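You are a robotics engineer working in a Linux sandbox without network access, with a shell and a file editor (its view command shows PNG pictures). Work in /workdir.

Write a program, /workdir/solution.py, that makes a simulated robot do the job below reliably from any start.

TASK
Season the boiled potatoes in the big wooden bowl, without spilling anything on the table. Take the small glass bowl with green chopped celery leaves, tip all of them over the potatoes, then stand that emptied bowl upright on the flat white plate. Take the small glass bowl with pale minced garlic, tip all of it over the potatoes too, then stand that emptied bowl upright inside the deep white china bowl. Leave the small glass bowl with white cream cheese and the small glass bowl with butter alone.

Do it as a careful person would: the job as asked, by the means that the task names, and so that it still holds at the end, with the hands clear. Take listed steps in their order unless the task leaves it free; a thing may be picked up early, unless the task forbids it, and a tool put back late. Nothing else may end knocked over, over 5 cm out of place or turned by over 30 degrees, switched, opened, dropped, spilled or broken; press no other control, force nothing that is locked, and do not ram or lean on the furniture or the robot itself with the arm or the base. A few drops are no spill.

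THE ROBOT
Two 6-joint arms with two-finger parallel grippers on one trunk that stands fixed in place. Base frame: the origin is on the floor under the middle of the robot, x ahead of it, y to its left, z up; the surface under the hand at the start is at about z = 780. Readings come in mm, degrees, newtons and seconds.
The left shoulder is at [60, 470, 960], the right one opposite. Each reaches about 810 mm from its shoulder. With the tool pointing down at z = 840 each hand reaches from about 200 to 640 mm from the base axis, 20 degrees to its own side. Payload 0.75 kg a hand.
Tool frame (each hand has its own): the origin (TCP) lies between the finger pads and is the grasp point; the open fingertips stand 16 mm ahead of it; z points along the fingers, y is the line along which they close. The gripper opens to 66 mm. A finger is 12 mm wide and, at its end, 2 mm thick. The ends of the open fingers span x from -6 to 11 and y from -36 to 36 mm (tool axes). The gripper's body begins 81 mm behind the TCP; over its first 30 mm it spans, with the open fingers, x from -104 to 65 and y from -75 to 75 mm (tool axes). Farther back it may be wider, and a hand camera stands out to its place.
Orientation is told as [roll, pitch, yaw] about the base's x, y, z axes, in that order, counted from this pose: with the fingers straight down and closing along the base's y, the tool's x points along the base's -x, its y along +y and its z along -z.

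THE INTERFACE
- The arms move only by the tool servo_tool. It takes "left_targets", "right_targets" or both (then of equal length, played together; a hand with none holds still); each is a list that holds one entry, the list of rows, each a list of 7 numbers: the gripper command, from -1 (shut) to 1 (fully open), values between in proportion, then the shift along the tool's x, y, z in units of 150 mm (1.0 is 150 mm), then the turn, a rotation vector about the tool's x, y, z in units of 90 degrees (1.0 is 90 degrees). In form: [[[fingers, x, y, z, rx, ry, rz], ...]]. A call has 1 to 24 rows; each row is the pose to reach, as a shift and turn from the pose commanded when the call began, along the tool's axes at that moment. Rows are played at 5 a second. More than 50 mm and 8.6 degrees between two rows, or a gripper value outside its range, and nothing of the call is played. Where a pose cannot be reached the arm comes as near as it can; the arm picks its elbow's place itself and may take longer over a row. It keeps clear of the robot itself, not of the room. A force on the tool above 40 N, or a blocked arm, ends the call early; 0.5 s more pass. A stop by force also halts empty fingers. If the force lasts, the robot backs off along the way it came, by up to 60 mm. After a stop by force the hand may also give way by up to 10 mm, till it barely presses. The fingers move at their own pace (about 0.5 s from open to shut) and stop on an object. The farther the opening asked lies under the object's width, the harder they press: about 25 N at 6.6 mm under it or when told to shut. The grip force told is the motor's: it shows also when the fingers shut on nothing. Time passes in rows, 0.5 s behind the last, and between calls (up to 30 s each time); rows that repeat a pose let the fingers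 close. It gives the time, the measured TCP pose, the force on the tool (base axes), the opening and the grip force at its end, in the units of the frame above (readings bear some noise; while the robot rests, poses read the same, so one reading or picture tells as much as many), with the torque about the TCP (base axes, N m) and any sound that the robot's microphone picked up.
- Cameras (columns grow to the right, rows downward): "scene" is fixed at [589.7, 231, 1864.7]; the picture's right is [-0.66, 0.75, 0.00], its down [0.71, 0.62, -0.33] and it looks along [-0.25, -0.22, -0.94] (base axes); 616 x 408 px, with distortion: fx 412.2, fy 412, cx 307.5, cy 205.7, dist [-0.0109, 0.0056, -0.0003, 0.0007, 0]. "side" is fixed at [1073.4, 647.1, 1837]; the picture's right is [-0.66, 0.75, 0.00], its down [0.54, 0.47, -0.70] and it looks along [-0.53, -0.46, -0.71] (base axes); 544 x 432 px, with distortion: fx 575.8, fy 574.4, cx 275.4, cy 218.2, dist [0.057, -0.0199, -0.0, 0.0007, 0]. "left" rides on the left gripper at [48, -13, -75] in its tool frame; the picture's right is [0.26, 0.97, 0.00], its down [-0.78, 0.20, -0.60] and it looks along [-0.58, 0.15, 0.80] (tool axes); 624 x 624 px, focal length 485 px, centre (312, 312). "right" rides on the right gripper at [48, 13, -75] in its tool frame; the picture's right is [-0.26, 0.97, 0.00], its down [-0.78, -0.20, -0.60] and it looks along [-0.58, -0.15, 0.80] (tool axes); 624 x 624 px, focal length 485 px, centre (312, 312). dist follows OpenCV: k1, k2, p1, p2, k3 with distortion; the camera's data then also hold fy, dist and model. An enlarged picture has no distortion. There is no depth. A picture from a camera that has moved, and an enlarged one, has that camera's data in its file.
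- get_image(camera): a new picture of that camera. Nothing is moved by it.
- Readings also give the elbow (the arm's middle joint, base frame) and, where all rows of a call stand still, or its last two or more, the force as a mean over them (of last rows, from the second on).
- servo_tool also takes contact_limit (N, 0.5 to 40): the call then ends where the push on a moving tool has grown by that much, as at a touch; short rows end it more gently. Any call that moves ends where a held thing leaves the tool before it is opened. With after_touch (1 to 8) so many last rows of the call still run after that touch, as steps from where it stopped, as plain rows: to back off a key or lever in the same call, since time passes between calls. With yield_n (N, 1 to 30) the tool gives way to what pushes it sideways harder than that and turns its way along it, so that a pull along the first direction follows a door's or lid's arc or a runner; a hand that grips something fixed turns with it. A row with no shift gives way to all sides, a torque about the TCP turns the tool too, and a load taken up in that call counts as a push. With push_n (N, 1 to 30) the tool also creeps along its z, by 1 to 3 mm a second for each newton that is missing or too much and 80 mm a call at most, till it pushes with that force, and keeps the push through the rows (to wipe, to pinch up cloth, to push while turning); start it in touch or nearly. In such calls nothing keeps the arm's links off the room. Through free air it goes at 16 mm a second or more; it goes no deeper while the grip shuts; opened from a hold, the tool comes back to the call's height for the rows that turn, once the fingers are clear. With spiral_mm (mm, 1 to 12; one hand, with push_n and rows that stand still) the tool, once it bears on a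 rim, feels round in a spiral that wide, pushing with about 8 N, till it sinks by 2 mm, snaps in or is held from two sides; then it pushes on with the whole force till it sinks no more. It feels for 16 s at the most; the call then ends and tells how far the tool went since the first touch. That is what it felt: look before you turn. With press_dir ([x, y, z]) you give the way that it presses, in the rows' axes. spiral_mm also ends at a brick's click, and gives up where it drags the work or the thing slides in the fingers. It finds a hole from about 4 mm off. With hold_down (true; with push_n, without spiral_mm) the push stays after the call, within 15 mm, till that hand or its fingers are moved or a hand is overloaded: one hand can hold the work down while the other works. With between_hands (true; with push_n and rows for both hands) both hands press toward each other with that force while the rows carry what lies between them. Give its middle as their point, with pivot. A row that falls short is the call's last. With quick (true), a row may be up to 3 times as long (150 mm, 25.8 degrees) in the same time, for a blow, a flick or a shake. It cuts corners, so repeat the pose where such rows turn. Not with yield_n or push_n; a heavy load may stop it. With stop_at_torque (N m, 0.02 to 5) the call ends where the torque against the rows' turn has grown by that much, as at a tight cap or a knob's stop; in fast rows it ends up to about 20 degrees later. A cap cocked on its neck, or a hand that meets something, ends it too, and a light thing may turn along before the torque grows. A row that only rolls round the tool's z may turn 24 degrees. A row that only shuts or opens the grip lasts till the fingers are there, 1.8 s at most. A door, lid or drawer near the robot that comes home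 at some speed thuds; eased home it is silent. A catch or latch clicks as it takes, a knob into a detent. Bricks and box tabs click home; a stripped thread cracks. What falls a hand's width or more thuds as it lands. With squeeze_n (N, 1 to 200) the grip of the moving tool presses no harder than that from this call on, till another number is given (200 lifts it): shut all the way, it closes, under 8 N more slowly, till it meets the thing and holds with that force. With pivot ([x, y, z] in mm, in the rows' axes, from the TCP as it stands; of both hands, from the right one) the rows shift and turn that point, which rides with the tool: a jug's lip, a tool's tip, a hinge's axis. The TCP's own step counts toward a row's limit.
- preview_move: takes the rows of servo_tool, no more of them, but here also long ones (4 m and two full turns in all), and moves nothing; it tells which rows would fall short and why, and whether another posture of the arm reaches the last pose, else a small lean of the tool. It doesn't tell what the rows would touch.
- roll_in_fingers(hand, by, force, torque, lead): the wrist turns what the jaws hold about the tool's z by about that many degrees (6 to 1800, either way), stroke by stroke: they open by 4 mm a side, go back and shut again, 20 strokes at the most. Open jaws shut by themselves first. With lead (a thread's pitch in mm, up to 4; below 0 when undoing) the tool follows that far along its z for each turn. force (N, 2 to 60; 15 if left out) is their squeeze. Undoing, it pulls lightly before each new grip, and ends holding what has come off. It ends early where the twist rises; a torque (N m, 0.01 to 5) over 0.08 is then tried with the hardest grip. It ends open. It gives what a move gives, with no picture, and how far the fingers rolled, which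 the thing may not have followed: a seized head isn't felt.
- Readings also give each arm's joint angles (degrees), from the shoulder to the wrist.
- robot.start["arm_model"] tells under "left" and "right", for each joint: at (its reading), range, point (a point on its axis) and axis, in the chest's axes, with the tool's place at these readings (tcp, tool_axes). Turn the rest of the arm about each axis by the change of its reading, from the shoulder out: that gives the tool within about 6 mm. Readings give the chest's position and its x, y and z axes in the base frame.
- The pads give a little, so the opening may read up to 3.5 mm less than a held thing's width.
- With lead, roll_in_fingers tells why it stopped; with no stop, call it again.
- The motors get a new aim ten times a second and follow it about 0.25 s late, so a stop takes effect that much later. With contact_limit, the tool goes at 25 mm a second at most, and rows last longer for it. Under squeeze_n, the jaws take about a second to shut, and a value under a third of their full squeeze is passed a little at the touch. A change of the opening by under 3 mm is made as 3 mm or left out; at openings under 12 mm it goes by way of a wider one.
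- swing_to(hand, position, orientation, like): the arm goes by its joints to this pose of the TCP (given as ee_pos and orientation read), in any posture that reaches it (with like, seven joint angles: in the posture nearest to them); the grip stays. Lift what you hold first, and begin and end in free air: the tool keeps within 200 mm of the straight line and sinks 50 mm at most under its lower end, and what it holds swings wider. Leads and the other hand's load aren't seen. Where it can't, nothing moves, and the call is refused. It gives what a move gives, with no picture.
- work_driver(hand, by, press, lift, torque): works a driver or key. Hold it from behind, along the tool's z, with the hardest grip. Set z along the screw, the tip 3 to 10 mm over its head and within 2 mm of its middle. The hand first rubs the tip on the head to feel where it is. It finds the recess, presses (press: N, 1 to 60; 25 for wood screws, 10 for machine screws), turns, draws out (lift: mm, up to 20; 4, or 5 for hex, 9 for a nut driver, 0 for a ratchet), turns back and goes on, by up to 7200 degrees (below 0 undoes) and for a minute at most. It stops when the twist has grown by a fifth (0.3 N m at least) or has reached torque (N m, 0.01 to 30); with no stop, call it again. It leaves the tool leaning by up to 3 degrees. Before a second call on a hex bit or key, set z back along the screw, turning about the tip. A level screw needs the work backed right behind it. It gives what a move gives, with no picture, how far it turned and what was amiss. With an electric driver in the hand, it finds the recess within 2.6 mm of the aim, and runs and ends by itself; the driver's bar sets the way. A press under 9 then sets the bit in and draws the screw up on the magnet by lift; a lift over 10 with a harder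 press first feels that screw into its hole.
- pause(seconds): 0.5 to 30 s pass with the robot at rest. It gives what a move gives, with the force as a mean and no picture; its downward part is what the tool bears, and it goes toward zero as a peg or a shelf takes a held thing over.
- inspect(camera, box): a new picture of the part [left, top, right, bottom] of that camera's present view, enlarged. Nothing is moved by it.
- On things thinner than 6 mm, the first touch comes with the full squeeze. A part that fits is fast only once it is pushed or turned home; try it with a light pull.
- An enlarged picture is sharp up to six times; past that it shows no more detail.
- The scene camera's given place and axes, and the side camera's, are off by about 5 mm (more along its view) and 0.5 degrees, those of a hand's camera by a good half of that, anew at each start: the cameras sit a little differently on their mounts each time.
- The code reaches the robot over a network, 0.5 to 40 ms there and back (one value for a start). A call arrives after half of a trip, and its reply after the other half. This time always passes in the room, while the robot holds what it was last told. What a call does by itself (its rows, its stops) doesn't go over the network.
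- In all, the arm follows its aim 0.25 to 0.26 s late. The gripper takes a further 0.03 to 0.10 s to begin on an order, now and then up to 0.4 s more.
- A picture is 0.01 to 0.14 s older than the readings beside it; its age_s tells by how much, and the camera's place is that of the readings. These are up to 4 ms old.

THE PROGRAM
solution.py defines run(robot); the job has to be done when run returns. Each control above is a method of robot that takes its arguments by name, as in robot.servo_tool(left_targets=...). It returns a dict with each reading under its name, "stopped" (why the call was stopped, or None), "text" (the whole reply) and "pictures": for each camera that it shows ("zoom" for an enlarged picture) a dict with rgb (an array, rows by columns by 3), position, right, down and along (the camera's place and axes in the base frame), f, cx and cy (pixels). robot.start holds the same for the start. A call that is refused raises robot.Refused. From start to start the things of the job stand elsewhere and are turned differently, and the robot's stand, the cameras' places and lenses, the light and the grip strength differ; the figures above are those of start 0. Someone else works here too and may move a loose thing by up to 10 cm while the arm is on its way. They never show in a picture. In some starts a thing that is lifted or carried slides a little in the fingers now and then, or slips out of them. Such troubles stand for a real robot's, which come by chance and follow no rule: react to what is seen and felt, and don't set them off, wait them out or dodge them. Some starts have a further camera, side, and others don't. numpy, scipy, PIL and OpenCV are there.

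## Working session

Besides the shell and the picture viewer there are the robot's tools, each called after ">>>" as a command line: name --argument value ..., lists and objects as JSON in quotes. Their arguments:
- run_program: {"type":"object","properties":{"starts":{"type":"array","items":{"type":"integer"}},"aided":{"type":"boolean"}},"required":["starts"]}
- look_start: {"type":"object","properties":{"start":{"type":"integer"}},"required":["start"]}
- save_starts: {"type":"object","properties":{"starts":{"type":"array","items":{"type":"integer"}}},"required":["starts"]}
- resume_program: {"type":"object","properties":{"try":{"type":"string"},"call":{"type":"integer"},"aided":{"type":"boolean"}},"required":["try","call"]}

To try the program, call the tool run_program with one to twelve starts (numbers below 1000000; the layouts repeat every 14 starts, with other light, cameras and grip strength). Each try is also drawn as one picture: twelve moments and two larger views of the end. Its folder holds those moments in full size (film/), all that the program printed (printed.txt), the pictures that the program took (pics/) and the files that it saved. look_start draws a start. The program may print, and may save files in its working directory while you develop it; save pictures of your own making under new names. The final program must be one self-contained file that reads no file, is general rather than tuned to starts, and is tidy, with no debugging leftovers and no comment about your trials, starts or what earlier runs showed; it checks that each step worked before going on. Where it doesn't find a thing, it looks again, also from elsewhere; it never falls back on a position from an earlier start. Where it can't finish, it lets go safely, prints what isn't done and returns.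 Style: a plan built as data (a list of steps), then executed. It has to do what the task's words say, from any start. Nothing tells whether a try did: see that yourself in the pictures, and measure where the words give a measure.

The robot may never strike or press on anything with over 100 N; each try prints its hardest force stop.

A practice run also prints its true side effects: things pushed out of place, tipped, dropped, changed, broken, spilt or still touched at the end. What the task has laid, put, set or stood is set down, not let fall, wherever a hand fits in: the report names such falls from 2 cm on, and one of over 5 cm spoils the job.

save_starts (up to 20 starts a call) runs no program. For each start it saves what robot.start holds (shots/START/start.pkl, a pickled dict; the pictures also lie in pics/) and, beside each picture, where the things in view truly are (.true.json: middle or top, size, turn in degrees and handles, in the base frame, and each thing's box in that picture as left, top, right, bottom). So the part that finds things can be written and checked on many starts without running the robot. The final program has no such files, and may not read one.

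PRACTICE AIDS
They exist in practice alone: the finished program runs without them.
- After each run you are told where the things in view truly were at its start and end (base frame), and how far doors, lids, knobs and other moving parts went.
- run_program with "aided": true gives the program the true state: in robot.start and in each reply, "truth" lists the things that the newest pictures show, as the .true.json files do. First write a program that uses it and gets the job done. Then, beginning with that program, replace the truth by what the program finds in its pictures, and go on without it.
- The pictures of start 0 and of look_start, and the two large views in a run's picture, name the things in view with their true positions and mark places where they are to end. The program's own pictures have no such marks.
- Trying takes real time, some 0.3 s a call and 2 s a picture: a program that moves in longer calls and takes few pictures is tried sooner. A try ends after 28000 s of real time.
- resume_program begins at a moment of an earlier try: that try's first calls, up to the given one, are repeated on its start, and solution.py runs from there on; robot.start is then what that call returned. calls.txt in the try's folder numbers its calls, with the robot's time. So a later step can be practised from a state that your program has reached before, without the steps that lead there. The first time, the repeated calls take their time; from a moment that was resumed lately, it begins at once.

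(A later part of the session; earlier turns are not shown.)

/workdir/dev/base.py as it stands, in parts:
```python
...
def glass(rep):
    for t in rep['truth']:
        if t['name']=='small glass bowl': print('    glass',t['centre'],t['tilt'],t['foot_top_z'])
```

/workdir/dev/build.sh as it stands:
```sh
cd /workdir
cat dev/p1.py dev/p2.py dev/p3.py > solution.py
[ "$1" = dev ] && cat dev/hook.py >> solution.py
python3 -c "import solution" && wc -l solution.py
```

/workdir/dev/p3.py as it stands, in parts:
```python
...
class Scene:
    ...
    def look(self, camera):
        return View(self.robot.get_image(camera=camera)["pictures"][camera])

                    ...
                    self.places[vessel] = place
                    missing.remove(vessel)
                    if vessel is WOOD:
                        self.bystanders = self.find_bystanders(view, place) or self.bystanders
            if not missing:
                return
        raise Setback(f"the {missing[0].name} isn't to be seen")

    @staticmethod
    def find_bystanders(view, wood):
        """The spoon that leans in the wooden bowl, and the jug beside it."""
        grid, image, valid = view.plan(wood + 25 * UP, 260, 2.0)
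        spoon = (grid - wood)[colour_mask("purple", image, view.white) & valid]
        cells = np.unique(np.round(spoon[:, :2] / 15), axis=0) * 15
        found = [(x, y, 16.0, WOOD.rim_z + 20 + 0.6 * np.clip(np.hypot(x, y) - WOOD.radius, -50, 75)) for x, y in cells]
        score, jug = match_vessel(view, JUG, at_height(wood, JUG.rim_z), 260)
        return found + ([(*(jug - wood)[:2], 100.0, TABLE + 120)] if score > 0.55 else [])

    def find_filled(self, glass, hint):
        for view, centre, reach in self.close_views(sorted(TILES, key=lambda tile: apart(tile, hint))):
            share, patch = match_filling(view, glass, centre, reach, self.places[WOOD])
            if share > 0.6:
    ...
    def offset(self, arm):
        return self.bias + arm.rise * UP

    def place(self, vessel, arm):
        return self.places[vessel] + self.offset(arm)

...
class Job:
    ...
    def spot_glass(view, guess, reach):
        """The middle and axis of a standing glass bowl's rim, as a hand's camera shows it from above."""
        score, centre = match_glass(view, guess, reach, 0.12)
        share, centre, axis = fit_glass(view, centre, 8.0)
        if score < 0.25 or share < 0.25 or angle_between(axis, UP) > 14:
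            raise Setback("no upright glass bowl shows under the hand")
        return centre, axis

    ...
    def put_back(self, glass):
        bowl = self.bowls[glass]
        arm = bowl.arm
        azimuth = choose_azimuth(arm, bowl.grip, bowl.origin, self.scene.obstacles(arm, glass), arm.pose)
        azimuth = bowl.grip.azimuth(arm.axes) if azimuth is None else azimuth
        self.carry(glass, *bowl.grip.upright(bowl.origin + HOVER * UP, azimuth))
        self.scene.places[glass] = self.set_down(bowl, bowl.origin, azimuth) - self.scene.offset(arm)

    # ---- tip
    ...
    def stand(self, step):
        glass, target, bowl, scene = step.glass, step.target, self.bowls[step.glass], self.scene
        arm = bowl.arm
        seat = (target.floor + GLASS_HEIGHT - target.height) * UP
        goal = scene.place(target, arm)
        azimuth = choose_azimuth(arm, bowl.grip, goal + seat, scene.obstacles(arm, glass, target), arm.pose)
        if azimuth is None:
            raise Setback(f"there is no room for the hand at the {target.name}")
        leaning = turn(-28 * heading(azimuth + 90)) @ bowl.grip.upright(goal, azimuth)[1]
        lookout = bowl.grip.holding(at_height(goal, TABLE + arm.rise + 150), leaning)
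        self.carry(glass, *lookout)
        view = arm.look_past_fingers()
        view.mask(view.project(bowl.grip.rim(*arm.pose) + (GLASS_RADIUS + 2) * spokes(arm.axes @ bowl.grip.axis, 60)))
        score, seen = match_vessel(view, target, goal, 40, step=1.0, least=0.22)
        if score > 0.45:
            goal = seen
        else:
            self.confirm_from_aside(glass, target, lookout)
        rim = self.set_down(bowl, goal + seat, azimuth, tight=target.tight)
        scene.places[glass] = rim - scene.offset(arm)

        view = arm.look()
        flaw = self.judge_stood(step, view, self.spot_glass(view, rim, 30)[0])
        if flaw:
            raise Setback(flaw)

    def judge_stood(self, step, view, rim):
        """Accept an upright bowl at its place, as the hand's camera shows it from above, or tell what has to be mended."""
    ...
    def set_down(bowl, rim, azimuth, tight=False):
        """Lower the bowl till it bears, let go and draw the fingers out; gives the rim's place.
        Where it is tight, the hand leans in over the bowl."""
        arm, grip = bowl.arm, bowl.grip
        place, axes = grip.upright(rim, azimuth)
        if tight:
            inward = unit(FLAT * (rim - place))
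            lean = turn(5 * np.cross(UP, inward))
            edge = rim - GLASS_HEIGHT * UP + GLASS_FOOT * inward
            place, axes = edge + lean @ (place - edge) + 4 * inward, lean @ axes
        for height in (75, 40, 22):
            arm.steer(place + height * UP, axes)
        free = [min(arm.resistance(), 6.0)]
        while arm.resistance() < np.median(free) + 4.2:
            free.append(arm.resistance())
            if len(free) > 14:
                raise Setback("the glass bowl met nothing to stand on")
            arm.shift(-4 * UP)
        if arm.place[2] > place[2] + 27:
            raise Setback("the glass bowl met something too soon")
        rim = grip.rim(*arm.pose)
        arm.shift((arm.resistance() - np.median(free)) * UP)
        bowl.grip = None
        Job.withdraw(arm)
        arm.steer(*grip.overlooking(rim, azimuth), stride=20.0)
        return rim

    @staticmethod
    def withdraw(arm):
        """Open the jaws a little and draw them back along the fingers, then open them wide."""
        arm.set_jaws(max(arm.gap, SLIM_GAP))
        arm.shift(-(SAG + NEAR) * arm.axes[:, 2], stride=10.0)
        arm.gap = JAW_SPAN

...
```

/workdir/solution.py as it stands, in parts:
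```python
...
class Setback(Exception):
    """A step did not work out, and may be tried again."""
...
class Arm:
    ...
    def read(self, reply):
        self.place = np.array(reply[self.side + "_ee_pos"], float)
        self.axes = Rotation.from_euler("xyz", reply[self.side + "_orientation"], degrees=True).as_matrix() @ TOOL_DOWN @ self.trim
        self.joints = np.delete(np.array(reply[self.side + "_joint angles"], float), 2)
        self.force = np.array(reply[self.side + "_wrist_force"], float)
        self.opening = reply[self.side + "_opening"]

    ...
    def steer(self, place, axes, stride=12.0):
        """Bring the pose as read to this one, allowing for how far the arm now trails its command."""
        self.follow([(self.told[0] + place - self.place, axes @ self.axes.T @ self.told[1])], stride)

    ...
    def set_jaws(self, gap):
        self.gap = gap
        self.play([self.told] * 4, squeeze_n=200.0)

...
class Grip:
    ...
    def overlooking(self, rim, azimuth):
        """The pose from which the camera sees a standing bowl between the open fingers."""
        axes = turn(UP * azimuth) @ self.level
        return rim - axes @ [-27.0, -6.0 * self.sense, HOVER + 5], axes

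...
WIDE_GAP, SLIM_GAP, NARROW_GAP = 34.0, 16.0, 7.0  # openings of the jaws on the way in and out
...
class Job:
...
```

```bash
cd /workdir && cat dev/force_left.py; cat > dev/fault2.py <<'E'

_F2={}
_run4=run
def run(robot):
    V=open('/workdir/tmp/variants').read().split(); open('/workdir/tmp/variants','w').write(' '.join(V[1:])); print('FAULT',V[0])
    _F2.clear(); _F2.update({k:int(n) for k,n in (f.split(':') for f in V[0].split('+'))}); _run4(robot)
_wd=Job.withdraw
def _wd2(arm):
    if _F2.get('stop'+arm.side[0]):
        _F2['stop'+arm.side[0]]-=1; arm.set_jaws(SLIM_GAP); arm.told=arm.pose; raise Setback('injected stop')
    _wd(arm)
Job.withdraw=staticmethod(_wd2)
_sl=shows_leftovers
def shows_leftovers(view,glass,rim):
    k='left'+glass.name[0]
    if _F2.get(k): _F2[k]-=1; return True
    return _sl(view,glass,rim)
_sd=Job.set_down
def _sd2(bowl,rim,azimuth,tight=False):
    if _F2.get('off') and not tight: _F2['off']-=1; rim=rim+[20,-42,2]
    return _sd(bowl,rim,azimuth,tight)
Job.set_down=staticmethod(_sd2)
E
sh dev/build.sh dev && cat dev/fault2.py >> solution.py && echo "stopr:1+stopl:1 stopr:1+leftc:1+stopl:1+leftg:1 off:1+stopl:1" > tmp/variants
```

```text
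# ---- test: pretend once that garlic is left
_sl=shows_leftovers; _F={'n':0}
def shows_leftovers(view,glass,rim):
    r=_sl(view,glass,rim)
    if glass is GARLIC:
        _F['n']+=1
        return r or _F['n']==1
    return r
1200 solution.py
```

>>> run_program --starts '[113,118,122]' --aided true

```text
start 113: the program ran to its end; ended at 408 s after 186 calls; force stops 0; side effects: none; picture: runs/092_start113/film.png
truly, at the start (base frame, mm): small glass bowl middle [500.0, -230.0, 801.0], turned -90.0 degrees; wooden bowl middle [480.0, 0.0, 822.0], turned -90.0 degrees; side plate middle [345.0, -240.0, 790.0], turned -90.0 degrees; small glass bowl middle [490.0, 230.0, 801.0], turned -90.0 degrees; serving dish middle [330.0, 312.0, 814.0], turned -25.0 degrees; serving spoon middle [384.0, -4.0, 845.0], turned -134.0 degrees; potato piece middle [407.0, 11.0, 798.0], turned -89.0 degrees; potato piece middle [431.0, -3.0, 815.0], turned -97.0 degrees; potato piece middle [437.0, -60.0, 800.0], turned -90.0 degrees; potato piece middle [422.0, -20.0, 798.0], turned -93.0 degrees; potato piece middle [459.0, -40.0, 814.0], turned -89.0 degrees; potato piece middle [421.0, 25.0, 795.0], turned -89.0 degrees; potato piece middle [454.0, -75.0, 801.0], turned -92.0 degrees; potato piece middle [470.0, 45.0, 814.0], turned -86.0 degrees; potato piece middle [444.0, -38.0, 794.0], turned -98.0 degrees; potato piece middle [481.0, -61.0, 814.0], turned -83.0 degrees
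truly, at the end (base frame, mm): small glass bowl middle [342.0, -235.0, 807.0], turned -52.0 degrees; wooden bowl middle [480.0, 0.0, 822.0], turned -90.0 degrees; side plate middle [345.0, -240.0, 790.0], turned -90.0 degrees; small glass bowl middle [490.0, 230.0, 801.0], turned -90.0 degrees; serving dish middle [330.0, 312.0, 814.0], turned -25.0 degrees; teaspoon middle [570.0, 700.0, 787.0], turned -78.0 degrees; dish cloth middle [551.0, -701.0, 769.0], its own corners [[384.0, -573.0, 769.0], [421.0, -858.0, 769.0], [709.0, -825.0, 769.0], [671.0, -540.0, 770.0]], 100% lying open; kitchen scale tare button middle [679.0, 635.0, 799.0], slid to -0.0 (shut 0.0, open 2.0)
truly, parts that move: kitchen scale tare button slides from 0 (shut) to 2 (open) mm: -0 at the start, -0 to -0 on the way, -0 at the end
FAULT stopr:1+stopl:1
Trouble: injected stop.
Trouble: the emptied celery bowl isn't to be seen.
Trouble: the emptied celery bowl isn't to be seen.
Trouble: the emptied celery bowl isn't to be seen.
Trouble: the emptied celery bowl isn't to be seen.
Trouble: the emptied celery bowl isn't to be seen.
Trouble: the emptied celery bowl isn't to be seen.
Not done: take the celery bowl; stand the celery bowl on the plate; take the garlic bowl; tip the garlic over the potatoes; stand the garlic bowl in the china bowl; see that the celery bowl is still on the plate; see that the garlic bowl is still in the china bowl.

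start 118: the program ran to its end; ended at 411 s after 190 calls; force stops 0; side effects: none; picture: runs/092_start118/film.png
truly, at the start (base frame, mm): small glass bowl middle [550.0, -180.0, 801.0], turned -90.0 degrees; wooden bowl middle [530.0, 50.0, 822.0], turned -90.0 degrees; side plate middle [395.0, -190.0, 790.0], turned -90.0 degrees; small glass bowl middle [534.0, 372.0, 801.0], turned -26.0 degrees; serving dish middle [361.0, 325.0, 814.0], turned -64.0 degrees; serving spoon middle [434.0, 46.0, 845.0], turned -134.0 degrees; potato piece middle [481.0, 48.0, 815.0], turned -97.0 degrees; potato piece middle [457.0, 61.0, 798.0], turned -89.0 degrees; potato piece middle [487.0, -9.0, 800.0], turned -90.0 degrees; potato piece middle [473.0, 31.0, 798.0], turned -93.0 degrees; potato piece middle [509.0, 10.0, 814.0], turned -89.0 degrees; potato piece middle [504.0, -25.0, 801.0], turned -92.0 degrees; potato piece middle [494.0, 12.0, 794.0], turned -98.0 degrees; potato piece middle [471.0, 75.0, 795.0], turned -89.0 degrees; potato piece middle [498.0, 29.0, 794.0], turned -89.0 degrees; potato piece middle [531.0, -11.0, 814.0], turned -83.0 degrees
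truly, at the end (base frame, mm): small glass bowl middle [391.0, -193.0, 807.0], turned -70.0 degrees; wooden bowl middle [530.0, 50.0, 822.0], turned -90.0 degrees; side plate middle [395.0, -190.0, 790.0], turned -90.0 degrees; small glass bowl middle [534.0, 372.0, 801.0], turned -26.0 degrees; serving dish middle [361.0, 325.0, 814.0], turned -64.0 degrees; dish cloth middle [601.0, -651.0, 769.0], its own corners [[434.0, -523.0, 769.0], [471.0, -807.0, 769.0], [759.0, -775.0, 769.0], [721.0, -490.0, 770.0]], 100% lying open; teaspoon middle [620.0, 750.0, 787.0], turned -78.0 degrees
FAULT stopr:1+leftc:1+stopl:1+leftg:1
Trouble: injected stop.
Trouble: the emptied celery bowl isn't to be seen.
Trouble: the emptied celery bowl isn't to be seen.
Trouble: the emptied celery bowl isn't to be seen.
Trouble: the emptied celery bowl isn't to be seen.
Trouble: the emptied celery bowl isn't to be seen.
Trouble: the emptied celery bowl isn't to be seen.
Not done: take the celery bowl; stand the celery bowl on the plate; take the garlic bowl; tip the garlic over the potatoes; stand the garlic bowl in the china bowl; see that the celery bowl is still on the plate; see that the garlic bowl is still in the china bowl.

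start 122: the program ran to its end; ended at 485 s after 237 calls; force stops 0; side effects: none; picture: runs/092_start122/film.png
truly, at the start (base frame, mm): small glass bowl middle [600.0, -230.0, 801.0], turned -90.0 degrees; wooden bowl middle [580.0, 0.0, 822.0], turned -90.0 degrees; side plate middle [426.0, -287.0, 790.0], turned -102.0 degrees; small glass bowl middle [584.0, 313.0, 801.0], turned 74.0 degrees; serving dish middle [417.0, 321.0, 814.0], turned 1.0 degrees; serving spoon middle [484.0, -4.0, 845.0], turned -134.0 degrees; potato piece middle [507.0, 11.0, 798.0], turned -89.0 degrees; potato piece middle [531.0, -3.0, 815.0], turned -97.0 degrees; potato piece middle [521.0, 25.0, 795.0], turned -89.0 degrees; potato piece middle [522.0, -20.0, 798.0], turned -93.0 degrees; potato piece middle [570.0, 45.0, 814.0], turned -86.0 degrees; potato piece middle [552.0, 24.0, 797.0], turned -91.0 degrees; potato piece middle [563.0, 0.0, 811.0], turned -85.0 degrees; potato piece middle [559.0, -40.0, 814.0], turned -89.0 degrees; potato piece middle [548.0, -22.0, 794.0], turned -89.0 degrees; potato piece middle [537.0, -60.0, 800.0], turned -90.0 degrees
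truly, at the end (base frame, mm): small glass bowl middle [439.0, -326.0, 807.0], turned -69.0 degrees; wooden bowl middle [580.0, 0.0, 822.0], turned -90.0 degrees; side plate middle [426.0, -287.0, 790.0], turned -102.0 degrees; small glass bowl middle [421.0, 324.0, 809.0], turned 74.0 degrees; serving dish middle [413.0, 325.0, 814.0], turned 4.0 degrees; teaspoon middle [670.0, 700.0, 787.0], turned -78.0 degrees; dish cloth middle [651.0, -701.0, 769.0], its own corners [[484.0, -573.0, 769.0], [521.0, -858.0, 769.0], [809.0, -825.0, 769.0], [771.0, -540.0, 770.0]], 100% lying open
truly, parts that move: kitchen scale tare button slides from 0 (shut) to 2 (open) mm: -0 at the start, -0 to -0 on the way, -0 at the end
FAULT off:1+stopl:1
Trouble: injected stop.
Trouble: the emptied garlic bowl isn't to be seen.
Trouble: the emptied garlic bowl isn't to be seen.
Trouble: the emptied garlic bowl isn't to be seen.
Trouble: the emptied garlic bowl isn't to be seen.
Trouble: the emptied garlic bowl isn't to be seen.
Trouble: the emptied garlic bowl isn't to be seen.
Not done: take the garlic bowl; stand the garlic bowl in the china bowl; see that the celery bowl is still on the plate; see that the garlic bowl is still in the china bowl.
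```

```bash
cd /workdir && python3 - <<'E'
p=open('dev/p3.py').read()
def rep(a,b):
    global p
    assert p.count(a)==1,a
    p=p.replace(a,b)
rep("        self.scene.places[glass] = self.set_down(bowl, bowl.origin, azimuth) - self.scene.offset(arm)\n","        self.set_down(glass, bowl.origin, azimuth)\n")
rep("""        rim = self.set_down(bowl, goal + seat, azimuth, tight=target.tight)
        scene.places[glass] = rim - scene.offset(arm)

        view = arm.look()
        flaw = self.judge_stood(step, view, self.spot_glass(view, rim, 30)[0])
""","""        self.set_down(glass, goal + seat, azimuth, tight=target.tight)
        view = arm.look()
        flaw = self.judge_stood(step, view, self.spot_glass(view, scene.place(glass, arm), 30)[0])
""")
rep('''    @staticmethod
    def set_down(bowl, rim, azimuth, tight=False):
        """Lower the bowl till it bears, let go and draw the fingers out; gives the rim's place.
        Where it is tight, the hand leans in over the bowl."""
        arm, grip = bowl.arm, bowl.grip
''','''    def set_down(self, glass, rim, azimuth, tight=False):
        """Lower the bowl till it bears, let go, draw the fingers out and come to overlook it.
        Where it is tight, the hand leans in over the bowl."""
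        bowl = self.bowls[glass]
        arm, grip = bowl.arm, bowl.grip
''')
rep("""        bowl.grip = None
        Job.withdraw(arm)
        arm.steer(*grip.overlooking(rim, azimuth), stride=20.0)
        return rim
""","""        bowl.grip, self.scene.places[glass] = None, rim - self.scene.offset(arm)
        self.withdraw(arm)
        arm.steer(*grip.overlooking(rim, azimuth), stride=20.0)
""")
open('dev/p3.py','w').write(p)
f=open('dev/fault2.py').read()
f=f[:f.index("_sd=Job.set_down")]+'''_sd=Job.set_down
def _sd2(self,glass,rim,azimuth,tight=False):
    if _F2.get('off') and not tight: _F2['off']-=1; rim=rim+[24,-48,3]
    return _sd(self,glass,rim,azimuth,tight)
Job.set_down=_sd2
'''
open('dev/fault2.py','w').write(f)
E
sh dev/build.sh dev && cat dev/fault2.py >> solution.py && echo "stopr:1+stopl:1 stopr:1+leftc:1+stopl:1+leftg:1 off:1+stopl:1" > tmp/variants
```

```text
1197 solution.py
```

>>> run_program --starts '[113,118,122]' --aided true

```text
start 113: the program ran to its end; ended at 325 s after 180 calls; force stops 0; side effects: none; picture: runs/093_start113/film.png
truly, at the start (base frame, mm): small glass bowl middle [500.0, -230.0, 801.0], turned -90.0 degrees; wooden bowl middle [480.0, 0.0, 822.0], turned -90.0 degrees; side plate middle [345.0, -240.0, 790.0], turned -90.0 degrees; small glass bowl middle [490.0, 230.0, 801.0], turned -90.0 degrees; serving dish middle [330.0, 312.0, 814.0], turned -25.0 degrees; serving spoon middle [384.0, -4.0, 845.0], turned -134.0 degrees; potato piece middle [407.0, 11.0, 798.0], turned -89.0 degrees; potato piece middle [431.0, -3.0, 815.0], turned -97.0 degrees; potato piece middle [437.0, -60.0, 800.0], turned -90.0 degrees; potato piece middle [422.0, -20.0, 798.0], turned -93.0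 degrees; potato piece middle [459.0, -40.0, 814.0], turned -89.0 degrees; potato piece middle [421.0, 25.0, 795.0], turned -89.0 degrees; potato piece middle [454.0, -75.0, 801.0], turned -92.0 degrees; potato piece middle [470.0, 45.0, 814.0], turned -86.0 degrees; potato piece middle [444.0, -38.0, 794.0], turned -98.0 degrees; potato piece middle [481.0, -61.0, 814.0], turned -83.0 degrees
truly, at the end (base frame, mm): small glass bowl middle [343.0, -234.0, 807.0], turned -58.0 degrees; wooden bowl middle [480.0, 0.0, 822.0], turned -90.0 degrees; side plate middle [345.0, -240.0, 790.0], turned -90.0 degrees; small glass bowl middle [315.0, 321.0, 809.0], turned -29.0 degrees; serving dish middle [310.0, 315.0, 814.0], turned -31.0 degrees; teaspoon middle [570.0, 700.0, 787.0], turned -78.0 degrees; dish cloth middle [551.0, -701.0, 769.0], its own corners [[384.0, -573.0, 769.0], [421.0, -858.0, 769.0], [709.0, -825.0, 769.0], [671.0, -540.0, 770.0]], 100% lying open; kitchen scale tare button middle [679.0, 635.0, 799.0], slid to -0.0 (shut 0.0, open 2.0)
truly, parts that move: kitchen scale tare button slides from 0 (shut) to 2 (open) mm: -0 at the start, -0 to -0 on the way, -0 at the end; salt spout flap turns from 0 (shut) to 55 (open) degrees: -0 at the start, -0 to -0 on the way, -0 at the end
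FAULT stopr:1+leftc:1+stopl:1+leftg:1
Trouble: injected stop.
Trouble: injected stop.
Both bowls are emptied over the potatoes and stand in their places.

start 118: the program ran to its end; ended at 215 s after 121 calls; force stops 0; side effects: none; picture: runs/093_start118/film.png
truly, at the start (base frame, mm): small glass bowl middle [550.0, -180.0, 801.0], turned -90.0 degrees; wooden bowl middle [530.0, 50.0, 822.0], turned -90.0 degrees; side plate middle [395.0, -190.0, 790.0], turned -90.0 degrees; small glass bowl middle [534.0, 372.0, 801.0], turned -26.0 degrees; serving dish middle [361.0, 325.0, 814.0], turned -64.0 degrees; serving spoon middle [434.0, 46.0, 845.0], turned -134.0 degrees; potato piece middle [481.0, 48.0, 815.0], turned -97.0 degrees; potato piece middle [457.0, 61.0, 798.0], turned -89.0 degrees; potato piece middle [487.0, -9.0, 800.0], turned -90.0 degrees; potato piece middle [473.0, 31.0, 798.0], turned -93.0 degrees; potato piece middle [509.0, 10.0, 814.0], turned -89.0 degrees; potato piece middle [504.0, -25.0, 801.0], turned -92.0 degrees; potato piece middle [494.0, 12.0, 794.0], turned -98.0 degrees; potato piece middle [471.0, 75.0, 795.0], turned -89.0 degrees; potato piece middle [498.0, 29.0, 794.0], turned -89.0 degrees; potato piece middle [531.0, -11.0, 814.0], turned -83.0 degrees
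truly, at the end (base frame, mm): small glass bowl middle [391.0, -193.0, 807.0], turned -69.0 degrees; wooden bowl middle [530.0, 50.0, 822.0], turned -90.0 degrees; side plate middle [395.0, -190.0, 790.0], turned -90.0 degrees; small glass bowl middle [356.0, 324.0, 809.0], turned -52.0 degrees; serving dish middle [353.0, 331.0, 814.0], turned -64.0 degrees; dish cloth middle [601.0, -651.0, 769.0], its own corners [[434.0, -523.0, 769.0], [471.0, -807.0, 769.0], [759.0, -775.0, 769.0], [721.0, -490.0, 770.0]], 100% lying open; teaspoon middle [620.0, 750.0, 787.0], turned -78.0 degrees
truly, parts that move: kitchen scale tare button slides from 0 (shut) to 2 (open) mm: -0 at the start, -0 to -0 on the way, -0 at the end
FAULT stopr:1+stopl:1
Trouble: injected stop.
Trouble: injected stop.
Both bowls are emptied over the potatoes and stand in their places.

start 122: the program ran to its end; ended at 236 s after 149 calls; force stops 0; side effects: none; picture: runs/093_start122/film.png
truly, at the start (base frame, mm): small glass bowl middle [600.0, -230.0, 801.0], turned -90.0 degrees; wooden bowl middle [580.0, 0.0, 822.0], turned -90.0 degrees; side plate middle [426.0, -287.0, 790.0], turned -102.0 degrees; small glass bowl middle [584.0, 313.0, 801.0], turned 74.0 degrees; serving dish middle [417.0, 321.0, 814.0], turned 1.0 degrees; serving spoon middle [484.0, -4.0, 845.0], turned -134.0 degrees; potato piece middle [507.0, 11.0, 798.0], turned -89.0 degrees; potato piece middle [531.0, -3.0, 815.0], turned -97.0 degrees; potato piece middle [521.0, 25.0, 795.0], turned -89.0 degrees; potato piece middle [522.0, -20.0, 798.0], turned -93.0 degrees; potato piece middle [570.0, 45.0, 814.0], turned -86.0 degrees; potato piece middle [552.0,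 24.0, 797.0], turned -91.0 degrees; potato piece middle [563.0, 0.0, 811.0], turned -85.0 degrees; potato piece middle [559.0, -40.0, 814.0], turned -89.0 degrees; potato piece middle [548.0, -22.0, 794.0], turned -89.0 degrees; potato piece middle [537.0, -60.0, 800.0], turned -90.0 degrees
truly, at the end (base frame, mm): small glass bowl middle [418.0, -287.0, 807.0], turned -65.0 degrees; wooden bowl middle [580.0, 0.0, 822.0], turned -90.0 degrees; side plate middle [426.0, -287.0, 790.0], turned -102.0 degrees; small glass bowl middle [419.0, 323.0, 809.0], turned 74.0 degrees; serving dish middle [412.0, 325.0, 814.0], turned 4.0 degrees; teaspoon middle [670.0, 700.0, 787.0], turned -78.0 degrees; dish cloth middle [651.0, -701.0, 769.0], its own corners [[484.0, -573.0, 769.0], [521.0, -858.0, 769.0], [809.0, -825.0, 769.0], [771.0, -540.0, 770.0]], 100% lying open
truly, parts that move: kitchen scale tare button slides from 0 (shut) to 2 (open) mm: -0 at the start, -0 to -0 on the way, -0 at the end
FAULT off:1+stopl:1
Trouble: the celery bowl stands off the middle of the white plate.
Trouble: injected stop.
Both bowls are emptied over the potatoes and stand in their places.
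```

```bash
cd /workdir && sh dev/build.sh && cp solution.py dev/final_094.py && python3 -m pyflakes solution.py 2>&1 | head; awk 'length>130' solution.py | wc -l; diff dev/final_081.py solution.py | grep '^[<>]' | cut -c1-150
```

```text
1140 solution.py
python3.13: No module named pyflakes
2
> MOST_ROWS, MOST_TURN = 24, 8.5  # in a call, and between two rows
<         """Play the poses, one a row."""
<         for first in range(0, len(poses), 24):
<             part = poses[first:first + 24]
>         """Play the poses, one a row. A new call begins where the rows' rotation vectors would lie too far apart."""
>         while poses:
<             rows = [[2 * self.gap / JAW_SPAN - 1, *(self.trim @ axes.T @ (p - place) / 150).tolist(),
<                      *(self.trim @ turn_vector(axes.T @ r) / 90).tolist()] for p, r in part]
<             reply = self.robot.servo_tool(**{self.side + "_targets": [rows]}, **options)
>             rows = np.array([[2 * self.gap / JAW_SPAN - 1, *(self.trim @ axes.T @ (p - place) / 150),
>                               *(self.trim @ turn_vector(axes.T @ r) / 90)] for p, r in poses[:MOST_ROWS]])
>             leaps = 90 * np.linalg.norm(np.diff(rows[:, 4:], axis=0), axis=1) > MOST_TURN
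>             count = 1 + int(np.append(leaps, True).argmax())
>             reply = self.robot.servo_tool(**{self.side + "_targets": [rows[:count].tolist()]}, **options)
<             self.told = self.pose if reply["stopped"] else part[-1]
>                 self.told = self.pose
>             self.told, poses = poses[count - 1], poses[count:]
<         rim, axis = self.spot_glass(arm.look(), guess, 50)
>         view = arm.look()
>         rim, axis = self.spot_glass(view, guess, 50)
>         if housed and bowl.emptied and not self.judge_stood(step, view, rim):
>             return
<         self.scene.places[glass] = self.set_down(bowl, bowl.origin, azimuth) - self.scene.offset(arm)
>         self.set_down(glass, bowl.origin, azimuth)
<             arm.follow([(place + SAG * UP, axes) for place, axes in poses[reached::-1]], stride=30.0, twist=8.4)
>             arm.follow([(place + SAG * UP, axes) for place, axes in poses[reached::-1]], stride=30.0, twist=8.0)
<         rim = self.set_down(bowl, goal + seat, azimuth, tight=target.tight)
<         scene.places[glass] = rim - scene.offset(arm)
< 
>         self.set_down(glass, goal + seat, azimuth, tight=target.tight)
<         rim = self.spot_glass(view, rim, 30)[0]
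<         score, seen = match_vessel(view, target, at_height(goal, rim[2] - seat[2]), 40, step=1.0, least=0.3)
>         flaw = self.judge_stood(step, view, self.spot_glass(view, scene.place(glass, arm), 30)[0])
>         if flaw:
>             raise Setback(flaw)
> 
>     def judge_stood(self, step, view, rim):
>         """Accept an upright bowl at its place, as the hand's camera shows it from above, or tell what has to be mended."""
>         glass, target, bowl = step.glass, step.target, self.bowls[step.glass]
>         around = at_height(rim, rim[2] + target.height - target.floor - GLASS_HEIGHT)
>         score, seen = match_vessel(view, target, around, target.room + 35, step=1.0, least=0.3)
<             raise Setback(f"the {glass.name} stands off the middle of the {target.name}")
>             return f"the {glass.name} stands off the middle of the {target.name}"
<             raise Setback(f"something is left in the {glass.name}")
>             return f"something is left in the {glass.name}"
>         return None
<     @staticmethod
<     def set_down(bowl, rim, azimuth, tight=False):
<         """Lower the bowl till it bears, let go and draw the fingers out; gives the rim's place.
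>     def set_down(self, glass, rim, azimuth, tight=False):
>         """Lower the bowl till it bears, let go, draw the fingers out and come to overlook it.
>         bowl = self.bowls[glass]
<         bowl.grip = None
<         Job.withdraw(arm)
>         bowl.grip, self.scene.places[glass] = None, rim - self.scene.offset(arm)
>         self.withdraw(arm)
<         return rim
```

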